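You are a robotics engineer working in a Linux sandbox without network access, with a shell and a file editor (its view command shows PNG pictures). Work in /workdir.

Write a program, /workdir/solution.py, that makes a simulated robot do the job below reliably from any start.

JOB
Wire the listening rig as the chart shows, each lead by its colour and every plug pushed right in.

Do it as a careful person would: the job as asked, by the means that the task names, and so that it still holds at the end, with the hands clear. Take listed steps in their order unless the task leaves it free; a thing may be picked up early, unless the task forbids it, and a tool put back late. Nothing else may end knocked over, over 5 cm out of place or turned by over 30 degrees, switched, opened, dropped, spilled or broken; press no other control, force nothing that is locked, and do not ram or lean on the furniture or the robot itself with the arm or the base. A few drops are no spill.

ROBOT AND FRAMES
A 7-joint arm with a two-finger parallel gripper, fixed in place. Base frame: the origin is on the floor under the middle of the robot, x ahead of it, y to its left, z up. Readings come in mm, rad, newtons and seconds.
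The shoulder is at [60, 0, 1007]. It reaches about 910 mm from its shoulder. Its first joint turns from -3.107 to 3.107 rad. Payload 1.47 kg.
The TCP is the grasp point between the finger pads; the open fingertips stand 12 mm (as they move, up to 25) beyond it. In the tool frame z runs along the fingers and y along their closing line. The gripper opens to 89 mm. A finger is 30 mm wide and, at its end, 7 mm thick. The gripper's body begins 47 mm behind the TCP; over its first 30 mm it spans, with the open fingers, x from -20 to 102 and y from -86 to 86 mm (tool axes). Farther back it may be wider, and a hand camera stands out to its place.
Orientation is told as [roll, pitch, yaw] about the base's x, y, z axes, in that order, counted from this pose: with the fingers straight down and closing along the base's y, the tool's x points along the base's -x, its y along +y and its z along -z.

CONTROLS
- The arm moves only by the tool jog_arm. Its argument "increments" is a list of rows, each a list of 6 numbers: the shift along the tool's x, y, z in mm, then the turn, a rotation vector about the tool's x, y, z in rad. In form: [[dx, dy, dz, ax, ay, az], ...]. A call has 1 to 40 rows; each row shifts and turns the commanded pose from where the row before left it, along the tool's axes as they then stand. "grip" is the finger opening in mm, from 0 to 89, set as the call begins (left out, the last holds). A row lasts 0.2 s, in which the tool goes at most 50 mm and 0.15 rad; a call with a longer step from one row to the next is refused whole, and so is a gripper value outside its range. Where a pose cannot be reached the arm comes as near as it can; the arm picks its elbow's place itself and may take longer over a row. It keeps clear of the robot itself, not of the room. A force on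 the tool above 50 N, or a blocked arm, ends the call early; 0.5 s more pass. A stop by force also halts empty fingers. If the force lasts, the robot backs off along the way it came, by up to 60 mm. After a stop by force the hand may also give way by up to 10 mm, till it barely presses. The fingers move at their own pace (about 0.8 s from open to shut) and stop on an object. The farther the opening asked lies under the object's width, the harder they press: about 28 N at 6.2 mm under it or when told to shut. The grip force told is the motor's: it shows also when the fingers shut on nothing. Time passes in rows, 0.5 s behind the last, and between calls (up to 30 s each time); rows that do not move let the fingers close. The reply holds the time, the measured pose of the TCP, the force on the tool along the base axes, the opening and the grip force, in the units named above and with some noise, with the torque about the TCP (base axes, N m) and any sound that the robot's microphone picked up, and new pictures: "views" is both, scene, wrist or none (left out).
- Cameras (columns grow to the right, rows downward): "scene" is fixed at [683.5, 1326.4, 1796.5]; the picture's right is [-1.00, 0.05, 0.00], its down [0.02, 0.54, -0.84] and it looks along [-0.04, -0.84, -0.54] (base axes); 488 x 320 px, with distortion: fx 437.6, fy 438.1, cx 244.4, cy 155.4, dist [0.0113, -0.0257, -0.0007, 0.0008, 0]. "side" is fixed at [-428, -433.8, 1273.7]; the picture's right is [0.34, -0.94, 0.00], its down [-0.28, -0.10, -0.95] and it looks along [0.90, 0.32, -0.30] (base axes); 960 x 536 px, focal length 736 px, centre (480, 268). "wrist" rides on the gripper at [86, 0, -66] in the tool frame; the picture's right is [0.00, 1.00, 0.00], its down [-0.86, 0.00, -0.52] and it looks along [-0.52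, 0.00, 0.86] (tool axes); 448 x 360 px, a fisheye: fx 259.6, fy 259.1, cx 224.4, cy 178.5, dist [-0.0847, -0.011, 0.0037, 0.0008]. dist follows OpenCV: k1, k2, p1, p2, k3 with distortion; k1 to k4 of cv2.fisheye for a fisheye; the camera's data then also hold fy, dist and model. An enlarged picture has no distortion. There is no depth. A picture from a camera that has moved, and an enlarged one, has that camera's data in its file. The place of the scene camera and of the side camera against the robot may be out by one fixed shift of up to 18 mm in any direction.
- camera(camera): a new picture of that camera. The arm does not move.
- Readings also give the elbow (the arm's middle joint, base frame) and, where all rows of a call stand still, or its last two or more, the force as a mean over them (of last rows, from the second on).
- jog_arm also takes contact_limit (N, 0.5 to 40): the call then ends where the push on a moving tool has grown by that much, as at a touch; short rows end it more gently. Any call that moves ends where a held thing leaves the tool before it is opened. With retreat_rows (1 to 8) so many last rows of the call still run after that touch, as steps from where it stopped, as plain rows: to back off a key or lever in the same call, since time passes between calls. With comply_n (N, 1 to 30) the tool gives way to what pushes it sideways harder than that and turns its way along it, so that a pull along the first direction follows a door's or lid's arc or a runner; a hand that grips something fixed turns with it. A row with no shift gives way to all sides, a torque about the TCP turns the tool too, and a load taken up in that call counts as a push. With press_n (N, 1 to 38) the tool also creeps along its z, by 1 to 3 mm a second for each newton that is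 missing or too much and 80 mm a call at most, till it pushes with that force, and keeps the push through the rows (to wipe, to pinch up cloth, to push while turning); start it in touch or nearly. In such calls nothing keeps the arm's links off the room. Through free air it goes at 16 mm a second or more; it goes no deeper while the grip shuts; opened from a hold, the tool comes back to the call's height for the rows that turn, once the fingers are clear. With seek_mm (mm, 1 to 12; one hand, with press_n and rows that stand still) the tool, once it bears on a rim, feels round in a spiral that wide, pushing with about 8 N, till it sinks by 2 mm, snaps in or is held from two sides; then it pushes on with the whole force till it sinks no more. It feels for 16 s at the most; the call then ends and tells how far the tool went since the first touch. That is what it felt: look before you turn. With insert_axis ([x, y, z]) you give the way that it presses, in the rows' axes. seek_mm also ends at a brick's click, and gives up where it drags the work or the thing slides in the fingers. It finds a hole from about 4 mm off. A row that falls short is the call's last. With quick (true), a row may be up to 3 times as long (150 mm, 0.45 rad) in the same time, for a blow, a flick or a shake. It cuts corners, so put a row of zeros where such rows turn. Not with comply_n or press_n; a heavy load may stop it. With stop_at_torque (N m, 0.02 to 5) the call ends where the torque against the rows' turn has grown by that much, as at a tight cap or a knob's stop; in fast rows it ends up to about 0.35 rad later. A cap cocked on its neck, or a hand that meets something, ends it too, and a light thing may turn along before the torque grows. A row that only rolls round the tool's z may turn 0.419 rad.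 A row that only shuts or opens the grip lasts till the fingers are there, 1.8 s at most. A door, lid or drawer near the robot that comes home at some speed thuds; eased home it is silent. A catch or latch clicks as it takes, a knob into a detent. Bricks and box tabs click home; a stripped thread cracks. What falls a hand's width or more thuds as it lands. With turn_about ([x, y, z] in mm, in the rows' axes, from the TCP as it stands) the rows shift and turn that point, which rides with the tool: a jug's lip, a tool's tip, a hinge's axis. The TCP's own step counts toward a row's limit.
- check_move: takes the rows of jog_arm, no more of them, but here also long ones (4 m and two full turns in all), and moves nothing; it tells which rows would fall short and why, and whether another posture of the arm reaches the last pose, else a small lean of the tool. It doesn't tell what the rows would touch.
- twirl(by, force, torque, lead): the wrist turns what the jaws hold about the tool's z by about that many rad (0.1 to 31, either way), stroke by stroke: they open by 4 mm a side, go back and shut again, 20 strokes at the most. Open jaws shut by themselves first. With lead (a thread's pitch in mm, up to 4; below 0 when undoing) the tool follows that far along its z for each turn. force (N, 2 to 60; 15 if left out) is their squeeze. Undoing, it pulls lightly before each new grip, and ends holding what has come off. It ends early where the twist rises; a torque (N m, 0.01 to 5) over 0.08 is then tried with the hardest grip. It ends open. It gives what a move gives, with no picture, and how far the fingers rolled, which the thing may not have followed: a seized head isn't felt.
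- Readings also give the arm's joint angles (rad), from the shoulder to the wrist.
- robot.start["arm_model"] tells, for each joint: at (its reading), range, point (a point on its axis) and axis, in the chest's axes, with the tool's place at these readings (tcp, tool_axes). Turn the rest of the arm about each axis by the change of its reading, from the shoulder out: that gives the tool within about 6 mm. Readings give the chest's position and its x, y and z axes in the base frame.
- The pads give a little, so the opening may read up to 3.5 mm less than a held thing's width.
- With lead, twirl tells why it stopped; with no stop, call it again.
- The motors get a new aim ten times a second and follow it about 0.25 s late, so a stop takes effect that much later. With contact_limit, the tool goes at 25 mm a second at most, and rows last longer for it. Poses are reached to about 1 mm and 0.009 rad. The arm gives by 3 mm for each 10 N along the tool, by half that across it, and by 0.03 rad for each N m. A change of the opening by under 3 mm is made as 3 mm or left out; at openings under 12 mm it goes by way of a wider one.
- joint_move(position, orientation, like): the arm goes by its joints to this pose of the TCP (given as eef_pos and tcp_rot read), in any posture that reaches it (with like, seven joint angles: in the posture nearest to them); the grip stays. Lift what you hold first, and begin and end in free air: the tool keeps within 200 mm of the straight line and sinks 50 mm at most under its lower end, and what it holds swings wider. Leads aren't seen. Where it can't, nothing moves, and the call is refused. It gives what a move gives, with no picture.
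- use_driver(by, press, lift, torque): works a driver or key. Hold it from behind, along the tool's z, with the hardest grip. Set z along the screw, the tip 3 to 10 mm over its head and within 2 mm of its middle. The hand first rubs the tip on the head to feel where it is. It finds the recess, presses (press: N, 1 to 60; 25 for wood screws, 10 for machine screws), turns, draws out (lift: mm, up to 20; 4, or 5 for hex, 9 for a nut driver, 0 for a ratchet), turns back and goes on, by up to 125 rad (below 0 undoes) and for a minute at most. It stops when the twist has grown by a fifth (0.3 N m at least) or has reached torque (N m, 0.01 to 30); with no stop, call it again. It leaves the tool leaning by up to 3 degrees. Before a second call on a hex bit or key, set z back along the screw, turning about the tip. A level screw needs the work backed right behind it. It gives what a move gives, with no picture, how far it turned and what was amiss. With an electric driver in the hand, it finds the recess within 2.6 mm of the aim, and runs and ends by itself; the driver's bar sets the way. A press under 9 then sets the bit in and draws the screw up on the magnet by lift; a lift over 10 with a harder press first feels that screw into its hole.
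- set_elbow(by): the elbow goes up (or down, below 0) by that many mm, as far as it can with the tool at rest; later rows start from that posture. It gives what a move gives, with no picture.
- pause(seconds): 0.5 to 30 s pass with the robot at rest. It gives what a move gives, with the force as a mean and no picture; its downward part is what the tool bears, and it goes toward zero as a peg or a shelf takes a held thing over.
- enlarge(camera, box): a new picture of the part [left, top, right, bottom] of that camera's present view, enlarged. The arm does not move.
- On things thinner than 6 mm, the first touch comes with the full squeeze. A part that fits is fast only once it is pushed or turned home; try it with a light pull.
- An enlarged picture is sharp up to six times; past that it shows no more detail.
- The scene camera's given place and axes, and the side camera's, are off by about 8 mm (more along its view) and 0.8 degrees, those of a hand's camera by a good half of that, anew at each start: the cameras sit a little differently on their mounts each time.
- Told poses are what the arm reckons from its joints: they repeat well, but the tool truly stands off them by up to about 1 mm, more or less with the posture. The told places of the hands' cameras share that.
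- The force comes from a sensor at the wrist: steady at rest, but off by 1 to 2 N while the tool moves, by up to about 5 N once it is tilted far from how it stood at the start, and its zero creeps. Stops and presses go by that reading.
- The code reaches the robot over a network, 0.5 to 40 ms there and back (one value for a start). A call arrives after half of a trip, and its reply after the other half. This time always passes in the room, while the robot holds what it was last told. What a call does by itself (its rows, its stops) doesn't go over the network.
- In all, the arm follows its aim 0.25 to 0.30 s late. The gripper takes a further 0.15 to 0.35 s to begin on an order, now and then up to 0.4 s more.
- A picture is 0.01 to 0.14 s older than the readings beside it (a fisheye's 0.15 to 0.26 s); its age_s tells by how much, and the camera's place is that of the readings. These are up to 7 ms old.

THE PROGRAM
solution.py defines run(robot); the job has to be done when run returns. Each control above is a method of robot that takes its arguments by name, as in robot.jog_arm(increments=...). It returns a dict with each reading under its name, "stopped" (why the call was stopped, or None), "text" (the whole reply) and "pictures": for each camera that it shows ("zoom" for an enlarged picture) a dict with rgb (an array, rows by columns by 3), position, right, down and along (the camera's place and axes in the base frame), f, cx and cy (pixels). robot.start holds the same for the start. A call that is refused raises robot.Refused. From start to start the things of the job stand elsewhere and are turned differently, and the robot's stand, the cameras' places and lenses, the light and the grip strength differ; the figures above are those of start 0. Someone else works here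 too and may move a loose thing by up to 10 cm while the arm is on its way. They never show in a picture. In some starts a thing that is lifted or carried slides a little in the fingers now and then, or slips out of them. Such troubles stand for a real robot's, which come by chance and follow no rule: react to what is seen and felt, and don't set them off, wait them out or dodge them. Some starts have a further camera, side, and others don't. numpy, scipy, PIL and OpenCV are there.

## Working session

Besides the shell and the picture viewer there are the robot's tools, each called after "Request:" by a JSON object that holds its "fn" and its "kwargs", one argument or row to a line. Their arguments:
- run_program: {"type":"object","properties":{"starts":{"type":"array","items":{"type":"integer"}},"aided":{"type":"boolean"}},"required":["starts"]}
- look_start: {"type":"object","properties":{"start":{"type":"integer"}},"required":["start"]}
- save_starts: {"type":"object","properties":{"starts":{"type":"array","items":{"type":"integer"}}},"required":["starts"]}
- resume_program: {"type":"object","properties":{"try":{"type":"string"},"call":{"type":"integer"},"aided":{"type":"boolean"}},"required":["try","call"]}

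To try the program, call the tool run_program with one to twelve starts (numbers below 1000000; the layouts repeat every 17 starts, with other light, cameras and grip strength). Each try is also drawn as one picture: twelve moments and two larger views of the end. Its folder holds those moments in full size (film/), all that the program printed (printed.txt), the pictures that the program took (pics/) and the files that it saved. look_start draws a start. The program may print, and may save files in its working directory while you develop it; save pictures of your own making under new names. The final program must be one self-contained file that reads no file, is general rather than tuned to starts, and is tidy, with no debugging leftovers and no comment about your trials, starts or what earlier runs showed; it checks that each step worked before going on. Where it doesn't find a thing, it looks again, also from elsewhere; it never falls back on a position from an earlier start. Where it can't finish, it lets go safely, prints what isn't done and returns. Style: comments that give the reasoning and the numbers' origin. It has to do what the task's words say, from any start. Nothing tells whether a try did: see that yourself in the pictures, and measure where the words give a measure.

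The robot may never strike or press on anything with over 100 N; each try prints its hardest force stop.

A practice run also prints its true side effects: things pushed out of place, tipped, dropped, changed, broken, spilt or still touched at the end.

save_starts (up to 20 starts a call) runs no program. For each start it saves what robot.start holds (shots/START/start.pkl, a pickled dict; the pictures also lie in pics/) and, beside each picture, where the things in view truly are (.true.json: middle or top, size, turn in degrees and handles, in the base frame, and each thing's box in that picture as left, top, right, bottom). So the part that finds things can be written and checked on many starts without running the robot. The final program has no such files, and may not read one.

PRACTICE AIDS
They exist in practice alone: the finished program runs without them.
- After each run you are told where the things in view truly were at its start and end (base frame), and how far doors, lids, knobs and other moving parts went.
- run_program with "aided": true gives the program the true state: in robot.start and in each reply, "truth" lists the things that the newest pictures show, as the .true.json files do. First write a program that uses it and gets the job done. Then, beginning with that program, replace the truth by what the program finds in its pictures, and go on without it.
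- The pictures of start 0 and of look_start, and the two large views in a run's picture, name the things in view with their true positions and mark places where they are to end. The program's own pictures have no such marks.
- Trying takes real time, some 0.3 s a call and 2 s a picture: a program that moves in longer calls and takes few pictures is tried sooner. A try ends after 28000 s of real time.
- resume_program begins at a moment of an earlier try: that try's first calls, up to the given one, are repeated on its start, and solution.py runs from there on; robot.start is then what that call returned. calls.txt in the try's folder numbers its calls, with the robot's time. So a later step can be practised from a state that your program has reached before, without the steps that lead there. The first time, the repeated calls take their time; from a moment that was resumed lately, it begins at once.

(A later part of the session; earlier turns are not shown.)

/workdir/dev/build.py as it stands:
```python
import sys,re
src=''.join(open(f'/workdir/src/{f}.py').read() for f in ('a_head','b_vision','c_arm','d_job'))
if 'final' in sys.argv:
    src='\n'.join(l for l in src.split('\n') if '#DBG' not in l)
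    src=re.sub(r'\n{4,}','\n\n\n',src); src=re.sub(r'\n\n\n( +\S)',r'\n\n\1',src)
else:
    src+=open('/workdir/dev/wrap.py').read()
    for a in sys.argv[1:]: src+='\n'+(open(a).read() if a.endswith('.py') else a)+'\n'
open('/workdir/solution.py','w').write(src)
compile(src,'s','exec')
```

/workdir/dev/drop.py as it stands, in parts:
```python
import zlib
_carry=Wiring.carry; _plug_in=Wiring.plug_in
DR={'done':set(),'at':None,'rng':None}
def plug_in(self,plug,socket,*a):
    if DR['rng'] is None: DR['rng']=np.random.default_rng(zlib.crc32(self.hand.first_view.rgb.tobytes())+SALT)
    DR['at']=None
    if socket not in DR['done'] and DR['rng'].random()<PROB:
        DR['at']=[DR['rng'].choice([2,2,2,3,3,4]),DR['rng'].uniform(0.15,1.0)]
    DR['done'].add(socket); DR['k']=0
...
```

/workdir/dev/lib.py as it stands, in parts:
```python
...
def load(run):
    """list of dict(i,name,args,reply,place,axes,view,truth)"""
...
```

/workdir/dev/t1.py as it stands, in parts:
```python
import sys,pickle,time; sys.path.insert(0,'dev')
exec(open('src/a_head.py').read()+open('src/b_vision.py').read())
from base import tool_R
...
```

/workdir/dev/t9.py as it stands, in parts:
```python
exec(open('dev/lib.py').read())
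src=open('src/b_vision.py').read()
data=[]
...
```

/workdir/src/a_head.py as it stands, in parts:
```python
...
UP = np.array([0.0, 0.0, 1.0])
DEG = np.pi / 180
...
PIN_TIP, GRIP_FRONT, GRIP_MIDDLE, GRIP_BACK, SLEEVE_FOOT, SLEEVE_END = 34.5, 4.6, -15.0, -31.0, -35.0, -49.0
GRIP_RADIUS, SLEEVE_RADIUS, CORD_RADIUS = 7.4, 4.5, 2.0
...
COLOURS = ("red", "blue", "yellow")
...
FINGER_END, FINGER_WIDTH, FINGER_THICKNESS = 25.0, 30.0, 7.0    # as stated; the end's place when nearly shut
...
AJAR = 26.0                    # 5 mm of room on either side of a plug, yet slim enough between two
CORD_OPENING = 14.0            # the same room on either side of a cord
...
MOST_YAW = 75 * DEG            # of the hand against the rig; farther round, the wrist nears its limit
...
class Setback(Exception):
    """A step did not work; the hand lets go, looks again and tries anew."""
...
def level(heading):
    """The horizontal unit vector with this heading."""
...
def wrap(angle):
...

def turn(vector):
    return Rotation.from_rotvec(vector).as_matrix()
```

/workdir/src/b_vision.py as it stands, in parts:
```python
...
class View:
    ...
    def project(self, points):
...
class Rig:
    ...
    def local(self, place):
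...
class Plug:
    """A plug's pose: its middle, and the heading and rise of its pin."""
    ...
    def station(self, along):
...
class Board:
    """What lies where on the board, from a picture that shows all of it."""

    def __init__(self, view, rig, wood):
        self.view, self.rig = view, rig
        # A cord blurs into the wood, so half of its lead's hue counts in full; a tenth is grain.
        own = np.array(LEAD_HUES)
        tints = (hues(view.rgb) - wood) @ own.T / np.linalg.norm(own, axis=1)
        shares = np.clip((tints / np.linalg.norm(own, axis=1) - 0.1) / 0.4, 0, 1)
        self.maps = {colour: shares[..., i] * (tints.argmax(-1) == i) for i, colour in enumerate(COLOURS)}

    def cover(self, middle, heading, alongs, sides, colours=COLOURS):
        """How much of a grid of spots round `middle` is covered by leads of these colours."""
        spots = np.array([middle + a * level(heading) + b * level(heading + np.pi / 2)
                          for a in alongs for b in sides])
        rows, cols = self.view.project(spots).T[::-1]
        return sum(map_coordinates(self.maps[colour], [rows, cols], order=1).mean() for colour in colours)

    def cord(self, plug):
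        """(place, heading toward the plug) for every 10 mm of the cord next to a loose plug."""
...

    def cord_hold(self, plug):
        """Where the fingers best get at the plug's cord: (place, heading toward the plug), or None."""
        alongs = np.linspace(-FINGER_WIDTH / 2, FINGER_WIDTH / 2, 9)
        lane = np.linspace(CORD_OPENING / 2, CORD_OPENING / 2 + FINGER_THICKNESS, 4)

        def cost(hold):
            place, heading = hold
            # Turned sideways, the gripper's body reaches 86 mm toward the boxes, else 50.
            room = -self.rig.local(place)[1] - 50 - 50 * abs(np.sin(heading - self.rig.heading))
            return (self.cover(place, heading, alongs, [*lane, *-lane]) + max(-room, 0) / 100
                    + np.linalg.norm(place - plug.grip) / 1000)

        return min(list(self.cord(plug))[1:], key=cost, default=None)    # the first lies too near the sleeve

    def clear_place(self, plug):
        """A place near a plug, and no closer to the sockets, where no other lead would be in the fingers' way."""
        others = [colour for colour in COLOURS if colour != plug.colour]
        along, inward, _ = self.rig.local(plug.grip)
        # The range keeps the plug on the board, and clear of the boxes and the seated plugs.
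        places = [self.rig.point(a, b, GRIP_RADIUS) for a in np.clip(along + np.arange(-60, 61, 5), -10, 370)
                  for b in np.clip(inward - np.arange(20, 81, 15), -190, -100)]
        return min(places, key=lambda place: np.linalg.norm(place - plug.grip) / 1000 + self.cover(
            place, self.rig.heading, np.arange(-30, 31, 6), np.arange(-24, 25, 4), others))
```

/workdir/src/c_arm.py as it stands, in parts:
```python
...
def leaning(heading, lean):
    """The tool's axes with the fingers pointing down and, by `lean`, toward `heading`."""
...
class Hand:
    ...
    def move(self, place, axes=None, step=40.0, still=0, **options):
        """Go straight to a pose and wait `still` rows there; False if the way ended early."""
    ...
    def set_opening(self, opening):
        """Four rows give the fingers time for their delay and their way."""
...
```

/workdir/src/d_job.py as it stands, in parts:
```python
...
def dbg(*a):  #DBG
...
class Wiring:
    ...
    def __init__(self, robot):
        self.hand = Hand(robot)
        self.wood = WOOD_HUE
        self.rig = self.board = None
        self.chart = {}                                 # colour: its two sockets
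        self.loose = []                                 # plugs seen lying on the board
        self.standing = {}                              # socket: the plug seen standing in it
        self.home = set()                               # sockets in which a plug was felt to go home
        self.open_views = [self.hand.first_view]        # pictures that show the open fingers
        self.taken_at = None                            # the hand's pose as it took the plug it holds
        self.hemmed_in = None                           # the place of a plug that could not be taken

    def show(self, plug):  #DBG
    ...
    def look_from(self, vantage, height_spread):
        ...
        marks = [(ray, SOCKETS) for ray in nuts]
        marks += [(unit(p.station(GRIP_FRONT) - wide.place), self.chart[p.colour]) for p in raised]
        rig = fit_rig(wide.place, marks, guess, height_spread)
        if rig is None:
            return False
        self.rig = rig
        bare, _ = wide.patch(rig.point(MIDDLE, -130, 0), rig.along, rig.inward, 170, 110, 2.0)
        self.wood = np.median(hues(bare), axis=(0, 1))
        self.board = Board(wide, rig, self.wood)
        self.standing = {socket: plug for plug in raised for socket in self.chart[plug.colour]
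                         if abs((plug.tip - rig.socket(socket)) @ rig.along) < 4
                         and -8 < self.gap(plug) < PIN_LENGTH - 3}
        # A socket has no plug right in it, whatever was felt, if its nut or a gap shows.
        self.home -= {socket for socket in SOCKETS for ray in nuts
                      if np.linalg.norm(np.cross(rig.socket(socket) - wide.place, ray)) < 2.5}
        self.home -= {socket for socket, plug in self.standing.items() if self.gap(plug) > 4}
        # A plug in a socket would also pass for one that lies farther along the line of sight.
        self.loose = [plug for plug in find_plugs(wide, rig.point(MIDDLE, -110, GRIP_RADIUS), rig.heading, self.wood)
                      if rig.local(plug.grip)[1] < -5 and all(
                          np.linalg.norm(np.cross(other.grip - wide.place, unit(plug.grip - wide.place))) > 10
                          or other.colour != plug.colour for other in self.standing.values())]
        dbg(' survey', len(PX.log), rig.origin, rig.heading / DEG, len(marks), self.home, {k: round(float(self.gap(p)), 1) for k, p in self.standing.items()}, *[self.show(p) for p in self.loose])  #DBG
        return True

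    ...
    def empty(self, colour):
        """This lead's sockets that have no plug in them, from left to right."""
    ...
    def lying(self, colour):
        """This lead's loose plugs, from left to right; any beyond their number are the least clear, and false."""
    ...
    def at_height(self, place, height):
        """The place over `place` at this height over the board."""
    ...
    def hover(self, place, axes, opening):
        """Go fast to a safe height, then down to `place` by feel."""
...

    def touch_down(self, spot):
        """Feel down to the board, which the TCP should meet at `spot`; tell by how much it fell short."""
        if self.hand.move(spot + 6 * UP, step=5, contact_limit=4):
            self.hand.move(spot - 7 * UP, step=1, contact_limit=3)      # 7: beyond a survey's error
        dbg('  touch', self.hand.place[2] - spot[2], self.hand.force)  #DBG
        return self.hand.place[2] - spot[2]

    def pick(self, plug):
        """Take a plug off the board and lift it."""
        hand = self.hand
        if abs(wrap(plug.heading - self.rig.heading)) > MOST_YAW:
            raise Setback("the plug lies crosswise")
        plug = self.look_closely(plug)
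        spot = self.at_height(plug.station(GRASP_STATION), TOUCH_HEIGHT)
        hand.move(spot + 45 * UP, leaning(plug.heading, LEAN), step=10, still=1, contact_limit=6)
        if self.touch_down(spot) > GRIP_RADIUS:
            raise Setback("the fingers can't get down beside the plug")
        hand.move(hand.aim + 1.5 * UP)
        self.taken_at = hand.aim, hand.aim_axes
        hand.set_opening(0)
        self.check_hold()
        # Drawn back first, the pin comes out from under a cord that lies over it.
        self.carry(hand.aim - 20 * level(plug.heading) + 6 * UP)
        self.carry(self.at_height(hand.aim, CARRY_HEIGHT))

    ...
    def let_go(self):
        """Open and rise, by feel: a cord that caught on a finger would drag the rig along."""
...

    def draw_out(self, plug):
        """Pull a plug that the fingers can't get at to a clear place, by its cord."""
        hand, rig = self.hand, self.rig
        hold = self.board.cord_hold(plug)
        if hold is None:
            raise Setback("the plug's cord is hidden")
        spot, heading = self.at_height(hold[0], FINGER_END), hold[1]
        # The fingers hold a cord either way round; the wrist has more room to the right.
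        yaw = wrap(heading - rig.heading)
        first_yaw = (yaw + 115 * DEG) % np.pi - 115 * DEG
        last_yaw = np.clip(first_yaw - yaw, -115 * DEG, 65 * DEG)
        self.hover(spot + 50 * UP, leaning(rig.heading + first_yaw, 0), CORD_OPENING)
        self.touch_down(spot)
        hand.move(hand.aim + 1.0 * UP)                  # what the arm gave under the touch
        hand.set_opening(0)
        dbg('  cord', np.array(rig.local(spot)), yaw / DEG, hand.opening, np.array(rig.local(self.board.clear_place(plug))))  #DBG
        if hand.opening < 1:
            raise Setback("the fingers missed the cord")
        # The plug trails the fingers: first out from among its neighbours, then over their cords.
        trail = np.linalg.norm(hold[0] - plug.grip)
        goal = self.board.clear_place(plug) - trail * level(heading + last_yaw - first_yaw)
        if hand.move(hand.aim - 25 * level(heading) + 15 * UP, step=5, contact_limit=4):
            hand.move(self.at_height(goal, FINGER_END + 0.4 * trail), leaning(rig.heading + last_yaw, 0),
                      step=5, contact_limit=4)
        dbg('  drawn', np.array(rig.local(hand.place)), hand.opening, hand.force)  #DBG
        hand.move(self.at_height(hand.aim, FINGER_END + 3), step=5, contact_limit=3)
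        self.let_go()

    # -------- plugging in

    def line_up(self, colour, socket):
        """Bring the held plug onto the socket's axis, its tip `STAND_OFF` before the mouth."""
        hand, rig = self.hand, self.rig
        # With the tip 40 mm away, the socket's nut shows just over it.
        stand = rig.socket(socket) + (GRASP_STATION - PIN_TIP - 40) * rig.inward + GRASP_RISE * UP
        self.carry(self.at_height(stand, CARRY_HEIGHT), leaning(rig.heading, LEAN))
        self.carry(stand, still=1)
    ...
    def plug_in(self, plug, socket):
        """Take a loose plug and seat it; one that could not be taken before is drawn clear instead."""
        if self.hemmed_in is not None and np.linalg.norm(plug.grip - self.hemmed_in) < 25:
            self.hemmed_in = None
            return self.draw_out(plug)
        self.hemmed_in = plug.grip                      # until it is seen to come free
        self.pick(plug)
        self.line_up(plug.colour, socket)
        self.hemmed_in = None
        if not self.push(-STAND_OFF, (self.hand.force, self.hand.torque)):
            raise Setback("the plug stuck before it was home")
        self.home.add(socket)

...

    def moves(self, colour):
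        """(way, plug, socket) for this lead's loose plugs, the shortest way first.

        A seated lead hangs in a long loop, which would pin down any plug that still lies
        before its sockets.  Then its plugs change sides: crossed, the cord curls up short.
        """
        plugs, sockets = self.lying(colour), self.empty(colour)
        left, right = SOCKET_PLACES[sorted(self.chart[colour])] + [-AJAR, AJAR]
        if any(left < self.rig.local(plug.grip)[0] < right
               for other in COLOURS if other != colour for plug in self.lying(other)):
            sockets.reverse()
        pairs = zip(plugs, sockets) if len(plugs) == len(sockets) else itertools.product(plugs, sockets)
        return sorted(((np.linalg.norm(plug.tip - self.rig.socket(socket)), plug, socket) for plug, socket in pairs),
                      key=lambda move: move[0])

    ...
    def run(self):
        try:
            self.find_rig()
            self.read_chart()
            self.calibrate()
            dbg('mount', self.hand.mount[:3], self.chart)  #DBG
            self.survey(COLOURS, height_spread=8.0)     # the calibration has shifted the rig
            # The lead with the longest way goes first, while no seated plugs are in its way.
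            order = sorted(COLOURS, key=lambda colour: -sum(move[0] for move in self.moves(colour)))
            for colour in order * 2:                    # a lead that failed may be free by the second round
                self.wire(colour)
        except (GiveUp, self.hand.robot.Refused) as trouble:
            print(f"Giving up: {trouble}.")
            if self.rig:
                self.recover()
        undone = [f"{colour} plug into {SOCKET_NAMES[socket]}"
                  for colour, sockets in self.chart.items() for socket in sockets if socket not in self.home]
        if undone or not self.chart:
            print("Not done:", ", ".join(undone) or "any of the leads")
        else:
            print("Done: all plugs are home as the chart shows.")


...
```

```bash
cd /workdir && cat > dev/t12.py <<'E'
import pickle,glob,numpy as np
np.set_printoptions(suppress=True,precision=2,linewidth=200)
for d in sorted(glob.glob('runs/016_*')+glob.glob('runs/014_*')):
    L=pickle.load(open(d+'/log.pkl','rb'))
    J=np.array([r['joint angles'] for n,k,r in L[6:] if 'joint angles' in r])
    print(d[5:], 'j7',J[:,6].min(),np.median(J[:,6]),J[:,6].max(),'j1',J[:,0].min(),J[:,0].max(), 'yaw',np.median([r['tcp_rot'][2] for n,k,r in L[6:] if 'tcp_rot' in r]))
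print([ (j['range']) for j in L[0][2]['arm_model']['joints']] if 'joints' in L[0][2]['arm_model'] else L[0][2]['arm_model'])
E
python3 dev/t12.py; for s in 16; do grep -vE "push|nut|held" runs/018_start$s/out.txt | cut -c1-210 | sed 's/survey [0-9]* \[[^]]*\] [-0-9.]* /sv /' | awk '{ if ($0!=p) print; p=$0 }' | tail -n +91 | cut -c1-130 | tail -40; done
```

```text
014_start1 j7 -3.051 -1.8685 -1.012 j1 -1.089 0.023 yaw -0.789
014_start10 j7 -3.063 -1.833 -0.972 j1 -1.08 0.175 yaw -0.752
014_start11 j7 -3.061 -1.7225000000000001 -0.855 j1 -2.327 0.161 yaw -0.74
014_start12 j7 -2.902 -1.719 -0.956 j1 -0.063 0.469 yaw -0.82
014_start13 j7 -3.056 -1.831 -0.969 j1 -0.871 0.258 yaw -0.777
014_start14 j7 -3.058 -1.7985 -0.969 j1 -0.576 0.37 yaw -0.726
014_start15 j7 -3.077 -1.84 -1.005 j1 -0.407 0.421 yaw -0.721
014_start2 j7 -2.964 -1.721 -0.948 j1 -0.866 -0.197 yaw -1.564
014_start5 j7 -2.958 -1.738 -0.929 j1 -0.468 0.223 yaw -0.81
014_start6 j7 -3.058 -1.6555 -0.791 j1 -2.445 0.309 yaw -0.78
014_start7 j7 -3.081 -1.894 -1.004 j1 -1.257 0.079 yaw -0.749
014_start9 j7 -2.995 -1.841 -1.049 j1 -0.171 0.517 yaw -0.736
016_start1001 j7 -3.054 -1.815 -0.998 j1 -0.433 0.367 yaw -0.728
016_start10010 j7 -3.06 -1.843 -0.969 j1 -0.682 0.379 yaw -0.721
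016_start11011 j7 -2.901 -1.716 -0.976 j1 -0.033 0.499 yaw -0.826
016_start12012 j7 -3.051 -1.8295 -0.951 j1 -1.019 0.18 yaw -0.763
016_start2002 j7 -3.049 -1.8744999999999998 -1.005 j1 -0.728 0.241 yaw -0.782
016_start3003 j7 -3.061 -1.78 -0.866 j1 -2.337 0.312 yaw -0.744
016_start4004 j7 -2.122 -1.738 -1.625 j1 -0.236 0.251 yaw -0.735
016_start5005 j7 -3.067 -1.9295 -1.004 j1 -1.29 0.145 yaw -0.752
016_start6006 j7 -3.03 -1.758 -0.929 j1 -0.489 0.367 yaw -0.805
016_start7007 j7 -2.742 -1.651 -0.887 j1 -0.04 0.539 yaw -0.77
016_start8008 j7 -3.058 -1.9005 -1.026 j1 -1.033 0.162 yaw -0.803
016_start9009 j7 -3.075 -1.923 -1.075 j1 -0.63 0.302 yaw -0.831
{'at': [1.20986, -0.61453, -0.58608, 2.0937, -0.32428, 1.57882, -2.43124], 'range': [[-3.05433, 3.05433], [-2.02458, 2.05949], [-3.05433, 3.05433], [-0.05236, 3.15905], [-3.05433, 3.05433], [-1.65806, 3.10669], [-3.05433, 3.05433]], 'point': [[60.0, 0.0, 0.0], [60.0, 0.0, 0.0], [0.3, -158.0, 239.4], [40.1, -134.9, 264.6], [315.5, 69.3, 340.8], [315.5, 69.3, 340.8], [373.1, 118.9, 243.9]], 'axis': [[0.0, 0.0, 1.0], [-0.9356, 0.3532, 0.0], [-0.2036, -0.5394, 0.8171], [-0.6198, 0.717, 0.3189], [0.7583, 0.6519, 0.0081], [-0.6519, 0.7583, 0.0003], [-0.0001, 0.0003, -1.0]], 'slides': [False, False, False, False, False, False, False], 'tcp': [373.1, 118.9, 94.1], 'tool_axes': [[-1.0, 0.0003, 0.0001], [0.0003, 1.0, 0.0003], [-0.0001, 0.0003, -1.0]]}
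 sv 8 {1, 2, 4, 5, 6} {2: -0.3, 1: 0.1, 6: 0.2, 4: 0.0, 5: -0.5} b[ 199 -257  7]107,0 1.4
blue 3
  touch -0.2 [0.3 0.6 0.2]
  cord [ 293.4 -240.6   25. ] 69.9 2.8 [ 213.3 -190.     7.4]
  drawn [ 287.  -225.1   57.9] 2.8 [0.1 0.8 0.2]
 sv 6 {1, 2, 4, 5, 6} {2: 0.8, 1: 1.0, 4: 1.1, 5: 0.6}
 sv 9 {1, 2, 4, 5, 6} {1: 0.0, 2: -0.3, 4: 0.2, 6: 0.3, 5: -0.6}
 sv 7 {1, 2, 4, 5, 6} {1: 0.3, 2: 0.7, 4: 0.6, 5: 0.5}
 sv 8 {1, 2, 4, 5, 6} {2: 1.3, 1: 1.4, 4: 1.5, 5: 0.1, 6: 1.1}
Setback with the blue lead: its loose plug is not to be seen.
 sv 7 {1, 2, 4, 5, 6} {2: -1.8, 1: -1.3, 5: -1.6, 4: -0.7}
 sv 9 {1, 2, 4, 5, 6} {1: 0.5, 2: 0.2, 4: 0.4, 6: 0.3, 5: -0.4}
 sv 7 {1, 2, 4, 5, 6} {1: -1.0, 2: -1.3, 5: -0.6, 4: -0.7}
 sv 8 {1, 2, 4, 5, 6} {2: 3.2, 1: 3.5, 5: 2.7, 4: 3.4, 6: 3.5}
Setback with the blue lead: its loose plug is not to be seen.
 sv 7 {1, 2, 4, 5, 6} {2: -1.9, 1: -1.3, 6: -1.3, 5: -1.9, 4: -1.0}
 sv 9 {1, 2, 4, 5, 6} {1: -0.2, 2: -0.2, 4: 0.6, 6: 0.0, 5: -0.6} y[261 -1  7]27,0 0.9
 sv 7 {1, 2, 4, 5, 6} {1: -0.5, 2: 0.1, 5: -0.4, 4: 0.1}
 sv 8 {1, 2, 4, 5, 6} {2: 1.8, 1: 2.1, 4: 2.1, 5: 0.8, 6: 1.7}
Setback with the blue lead: its loose plug is not to be seen.
 sv 8 {1, 2, 4, 5, 6} {2: -1.7, 1: -1.3, 6: -1.2, 4: -1.1, 5: -2.0}
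 sv 9 {1, 2, 4, 5, 6} {1: 0.4, 2: 0.3, 4: 0.5, 6: 0.4, 5: -0.3}
 sv 7 {1, 2, 4, 5, 6} {1: -2.1, 2: -1.4, 4: -1.1, 5: -1.5}
 sv 8 {1, 2, 4, 5, 6} {2: 3.0, 1: 3.0, 4: 2.8, 5: 1.9, 6: 2.8}
Setback with the blue lead: its loose plug is not to be seen.
 sv 7 {1, 2, 4, 5, 6} {2: -1.2, 1: -0.7, 6: -0.7, 5: -1.3, 4: -0.4}
 sv 9 {1, 2, 4, 5, 6} {1: 0.4, 2: -0.0, 4: 0.5, 6: 0.2, 5: -0.4}
 sv 7 {1, 2, 4, 5, 6} {1: -2.2, 2: -1.4, 5: -1.5, 4: -1.5}
 sv 8 {1, 2, 5, 6} {2: 3.7, 1: 3.9, 4: 4.0, 5: 3.2, 6: 3.8}
Setback with the blue lead: its loose plug is not to be seen.
 sv 7 {1, 2, 5, 6} {2: -5.2, 1: -4.6, 6: -4.6, 5: -5.0, 4: -3.6}
 sv 9 {1, 2, 5, 6} {1: 0.7, 2: 0.9, 4: 0.5, 6: 0.9, 5: -0.1}
 sv 7 {1, 2, 5, 6} {1: 0.5, 2: 1.1, 5: 0.7, 4: 1.0}
 sv 8 {1, 2, 5, 6} {2: 2.3, 1: 2.7, 4: 2.8, 5: 0.9, 6: 2.3}
Setback with the blue lead: its loose plug is not to be seen.
 sv 8 {1, 2, 5, 6} {2: -1.1, 1: -0.7, 6: -0.7, 4: -0.5, 5: -1.4}
 sv 9 {1, 2, 5, 6} {1: 0.4, 2: 0.1, 4: 0.7, 6: 0.3, 5: -0.3} y[262  0  7]27,0 0.9
 sv 7 {1, 2, 5, 6} {1: -1.6, 2: -0.8, 5: -1.1, 4: -0.7}
 sv 8 {1, 2, 5, 6} {2: 1.4, 1: 1.7, 4: 1.2, 5: 0.8, 6: 1.3}
Not done: blue plug into crossover LOW, yellow plug into crossover HIGH
```

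```bash
cd /workdir && cp -r src dev/src_018 && python3 - <<'E'
import re
p='src/b_vision.py'; s=open(p).read()
s=s.replace('''    """What lies where on the board, from a picture that shows all of it."""

    def __init__(self, view, rig, wood):''','''    """What lies where on the board, from a picture that shows all of it."""

    def __init__(self, view, rig, wood, plugs):''')
s=s.replace('''for i, colour in enumerate(COLOURS)}

    def cover(''','''for i, colour in enumerate(COLOURS)}
        # Sleeve and pin show no colour, and a plug is three times as thick as a cord.
        for plug in plugs:
            ends = np.rint(view.project(np.array([plug.station(SLEEVE_END), plug.tip]))).astype(int).tolist()
            width = 2 * SLEEVE_RADIUS * view.focal[0] / np.linalg.norm(plug.grip - view.place)
            cv2.line(self.maps[plug.colour], *ends, 3.0, round(width))

    def cover(''')
a=s.index('    def cord_hold('); b=s.index('    def clear_place(')
s=s[:a]+'''    def best_hold(self, plug, tried):
        """Where the fingers best get at a plug or its cord: (place, heading toward the pin, opening).

        Places near those in `tried` have led nowhere, and come last.
        """
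        def cost(hold):
            place, heading, opening = hold
            alongs = np.linspace(-FINGER_WIDTH / 2, FINGER_WIDTH / 2, 9)
            lane = np.linspace(opening / 2, opening / 2 + FINGER_THICKNESS, 4)
            # Turned sideways, the gripper's body reaches 86 mm toward the boxes, else 50.
            room = -self.rig.local(place)[1] - 50 - 50 * abs(np.sin(heading - self.rig.heading))
            return (self.cover(place, heading, alongs, [*lane, *-lane]) + max(-room, 0) / 100
                    + np.linalg.norm(place - plug.grip) / 1000 + count_near(tried, place))

        # The cord's first piece lies too near the sleeve.
        on_cord = [(place, heading, CORD_OPENING) for place, heading in self.cord(plug)][1:]
        return min([(plug.grip, plug.heading, AJAR), *on_cord], key=cost)

'''+s[b:]
open(p,'w').write(s)

p='src/a_head.py'; s=open(p).read()
s=s.replace('''def turn(vector):
    return Rotation.from_rotvec(vector).as_matrix()
''','''def turn(vector):
    return Rotation.from_rotvec(vector).as_matrix()


def count_near(places, place):
    """How many of `places` lie within half a finger's width of `place`."""
    return sum(np.linalg.norm(other - place) < FINGER_WIDTH / 2 for other in places)
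''')
open(p,'w').write(s)

p='src/d_job.py'; s=open(p).read()
s=s.replace('''        self.hemmed_in = None                           # the place of a plug that could not be taken
''','''        self.tried = []                                 # places where the fingers took hold, or tried to, in vain
''')
s=s.replace('''        self.board = Board(wide, rig, self.wood)
        self.standing''','''        # The raised plugs were placed by the height guessed before; slide them to the one now found.
        scale = (rig.origin[2] - wide.place[2]) / (guess.origin[2] - wide.place[2])
        raised = [Plug(p.colour, wide.place + scale * (p.middle - wide.place), p.heading) for p in raised]
        self.standing''')
s=s.replace('''self.standing.values())]
        dbg(''','''self.standing.values())]
        self.board = Board(wide, rig, self.wood, self.loose)
        dbg(''')
s=s.replace('''        if abs(wrap(plug.heading - self.rig.heading)) > MOST_YAW:
            raise Setback("the plug lies crosswise")
''','')
a=s.index('    def draw_out('); b=s.index('    # -------- plugging in')
s=s[:a]+'''    def lay_out(self, plug):
        """Bring a plug that is hemmed in or lies crosswise to a clear place, by its grip or its cord."""
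        hand, rig = self.hand, self.rig
        place, heading, opening = self.board.best_hold(plug, self.tried)
        self.tried.append(place)
        spot = self.at_height(place, FINGER_END)
        # Upright, the fingers take hold either way round; the wrist has more room to the right.
        yaw = wrap(heading - rig.heading)
        first_yaw = (yaw + 115 * DEG) % np.pi - 115 * DEG
        last_yaw = np.clip(first_yaw - yaw, -115 * DEG, 65 * DEG)
        self.hover(spot + 50 * UP, leaning(rig.heading + first_yaw, 0), opening)
        self.touch_down(spot)
        hand.set_opening(0)
        dbg('  cord', np.array(rig.local(spot)), yaw / DEG, opening, hand.opening, np.array(rig.local(self.board.clear_place(plug))))  #DBG
        if hand.opening < 1:
            raise Setback("the fingers missed the cord")
        # The plug trails the fingers: first out from among its neighbours, then over their cords.
        trail = np.linalg.norm(place - plug.grip)
        goal = self.board.clear_place(plug) - trail * level(heading + last_yaw - first_yaw)
        if hand.move(hand.aim - 25 * level(heading) + 20 * UP, step=5, contact_limit=4):
            hand.move(self.at_height(goal, FINGER_END + 20 + trail / 4), leaning(rig.heading + last_yaw, 0),
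                      step=5, contact_limit=4)
        dbg('  drawn', np.array(rig.local(hand.place)), hand.opening, hand.force)  #DBG
        hand.move(self.at_height(hand.aim, FINGER_END + 3), step=5, contact_limit=3)
        self.let_go()

'''+s[b:]
s=s.replace('''        """Feel down to the board, which the TCP should meet at `spot`; tell by how much it fell short."""''','''        """Feel down to the board, which the TCP should meet at `spot`, and come off it again."""''')
s=s.replace('''        return self.hand.place[2] - spot[2]
''','''        if self.hand.place[2] - spot[2] > GRIP_RADIUS:
            raise Setback("something lies under the fingers")
        self.hand.move(self.hand.aim + clearance * UP)
''').replace('def touch_down(self, spot):','def touch_down(self, spot, clearance):')
s=s.replace('''        if self.touch_down(spot) > GRIP_RADIUS:
            raise Setback("the fingers can't get down beside the plug")
        hand.move(hand.aim + 1.5 * UP)
''','''        self.touch_down(spot, 1.5)
''')
s=s.replace('''        self.touch_down(spot)
''','''        self.touch_down(spot, 1.0)                      # no more than the arm gave under the touch
''')
s=s.replace('''        """Take a loose plug and seat it; one that could not be taken before is drawn clear instead."""
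        if self.hemmed_in is not None and np.linalg.norm(plug.grip - self.hemmed_in) < 25:
            self.hemmed_in = None
            return self.draw_out(plug)
        self.hemmed_in = plug.grip                      # until it is seen to come free
        self.pick(plug)
        self.line_up(plug.colour, socket)
        self.hemmed_in = None
''','''        """Take a loose plug and seat it; one that can't be taken as it lies is laid out anew instead."""
        if abs(wrap(plug.heading - self.rig.heading)) > MOST_YAW or count_near(self.tried, plug.grip) % 2:
            return self.lay_out(plug)
        self.tried.append(plug.grip)                    # until it is seen to come free
        self.pick(plug)
        self.line_up(plug.colour, socket)
        self.tried.clear()
''').replace(' or count_near(self.tried, plug.grip) % 2:',' or count_near(self.tried, plug.grip):')
s=s.replace('''            order = sorted(COLOURS, key=lambda colour: -sum(move[0] for move in self.moves(colour)))
''','''            order = sorted(COLOURS, key=self.way, reverse=True)
''')
s=s.replace('''    def moves(self, colour):''','''    def way(self, colour):
        """How far this lead's loose plugs have to go along the row, all told."""
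        return sum(abs((self.rig.socket(socket) - plug.grip) @ self.rig.along)
                   for plug, socket in zip(self.lying(colour), self.empty(colour)))

    def moves(self, colour):''')
open(p,'w').write(s)
E
python3 dev/build.py 'SALT=0;PROB=0.4' dev/drop.py && diff <(cat dev/src_018/d_job.py) src/d_job.py | head -150
```

```text
20c20
<         self.hemmed_in = None                           # the place of a plug that could not be taken
---
>         self.tried = []                                 # places where the fingers took hold, or tried to, in vain
97c97,99
<         self.board = Board(wide, rig, self.wood)
---
>         # The raised plugs were placed by the height guessed before; slide them to the one now found.
>         scale = (rig.origin[2] - wide.place[2]) / (guess.origin[2] - wide.place[2])
>         raised = [Plug(p.colour, wide.place + scale * (p.middle - wide.place), p.heading) for p in raised]
109a112
>         self.board = Board(wide, rig, self.wood, self.loose)
172,173c175,176
<     def touch_down(self, spot):
<         """Feel down to the board, which the TCP should meet at `spot`; tell by how much it fell short."""
---
>     def touch_down(self, spot, clearance):
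>         """Feel down to the board, which the TCP should meet at `spot`, and come off it again."""
177c180,182
<         return self.hand.place[2] - spot[2]
---
>         if self.hand.place[2] - spot[2] > GRIP_RADIUS:
>             raise Setback("something lies under the fingers")
>         self.hand.move(self.hand.aim + clearance * UP)
182,183d186
<         if abs(wrap(plug.heading - self.rig.heading)) > MOST_YAW:
<             raise Setback("the plug lies crosswise")
187,189c190
<         if self.touch_down(spot) > GRIP_RADIUS:
<             raise Setback("the fingers can't get down beside the plug")
<         hand.move(hand.aim + 1.5 * UP)
---
>         self.touch_down(spot, 1.5)
231,232c232,233
<     def draw_out(self, plug):
<         """Pull a plug that the fingers can't get at to a clear place, by its cord."""
---
>     def lay_out(self, plug):
>         """Bring a plug that is hemmed in or lies crosswise to a clear place, by its grip or its cord."""
234,238c235,238
<         hold = self.board.cord_hold(plug)
<         if hold is None:
<             raise Setback("the plug's cord is hidden")
<         spot, heading = self.at_height(hold[0], FINGER_END), hold[1]
<         # The fingers hold a cord either way round; the wrist has more room to the right.
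---
>         place, heading, opening = self.board.best_hold(plug, self.tried)
>         self.tried.append(place)
>         spot = self.at_height(place, FINGER_END)
>         # Upright, the fingers take hold either way round; the wrist has more room to the right.
242,244c242,243
<         self.hover(spot + 50 * UP, leaning(rig.heading + first_yaw, 0), CORD_OPENING)
<         self.touch_down(spot)
<         hand.move(hand.aim + 1.0 * UP)                  # what the arm gave under the touch
---
>         self.hover(spot + 50 * UP, leaning(rig.heading + first_yaw, 0), opening)
>         self.touch_down(spot, 1.0)                      # no more than the arm gave under the touch
246c245
<         dbg('  cord', np.array(rig.local(spot)), yaw / DEG, hand.opening, np.array(rig.local(self.board.clear_place(plug))))  #DBG
---
>         dbg('  cord', np.array(rig.local(spot)), yaw / DEG, opening, hand.opening, np.array(rig.local(self.board.clear_place(plug))))  #DBG
250c249
<         trail = np.linalg.norm(hold[0] - plug.grip)
---
>         trail = np.linalg.norm(place - plug.grip)
252,253c251,252
<         if hand.move(hand.aim - 25 * level(heading) + 15 * UP, step=5, contact_limit=4):
<             hand.move(self.at_height(goal, FINGER_END + 0.4 * trail), leaning(rig.heading + last_yaw, 0),
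---
>         if hand.move(hand.aim - 25 * level(heading) + 20 * UP, step=5, contact_limit=4):
>             hand.move(self.at_height(goal, FINGER_END + 20 + trail / 4), leaning(rig.heading + last_yaw, 0),
326,330c325,328
<         """Take a loose plug and seat it; one that could not be taken before is drawn clear instead."""
<         if self.hemmed_in is not None and np.linalg.norm(plug.grip - self.hemmed_in) < 25:
<             self.hemmed_in = None
<             return self.draw_out(plug)
<         self.hemmed_in = plug.grip                      # until it is seen to come free
---
>         """Take a loose plug and seat it; one that can't be taken as it lies is laid out anew instead."""
>         if abs(wrap(plug.heading - self.rig.heading)) > MOST_YAW or count_near(self.tried, plug.grip):
>             return self.lay_out(plug)
>         self.tried.append(plug.grip)                    # until it is seen to come free
333c331
<         self.hemmed_in = None
---
>         self.tried.clear()
355a354,358
>     def way(self, colour):
>         """How far this lead's loose plugs have to go along the row, all told."""
>         return sum(abs((self.rig.socket(socket) - plug.grip) @ self.rig.along)
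>                    for plug, socket in zip(self.lying(colour), self.empty(colour)))
> 
403c406
<             order = sorted(COLOURS, key=lambda colour: -sum(move[0] for move in self.moves(colour)))
---
>             order = sorted(COLOURS, key=self.way, reverse=True)
```

```bash
cd /workdir && sed -i 's/ or count_near(self.tried, plug.grip):/ or count_near(self.tried[-1:], plug.grip):/' src/d_job.py && python3 dev/build.py 'SALT=0;PROB=0.4' dev/drop.py
```

```text
(no output)
```

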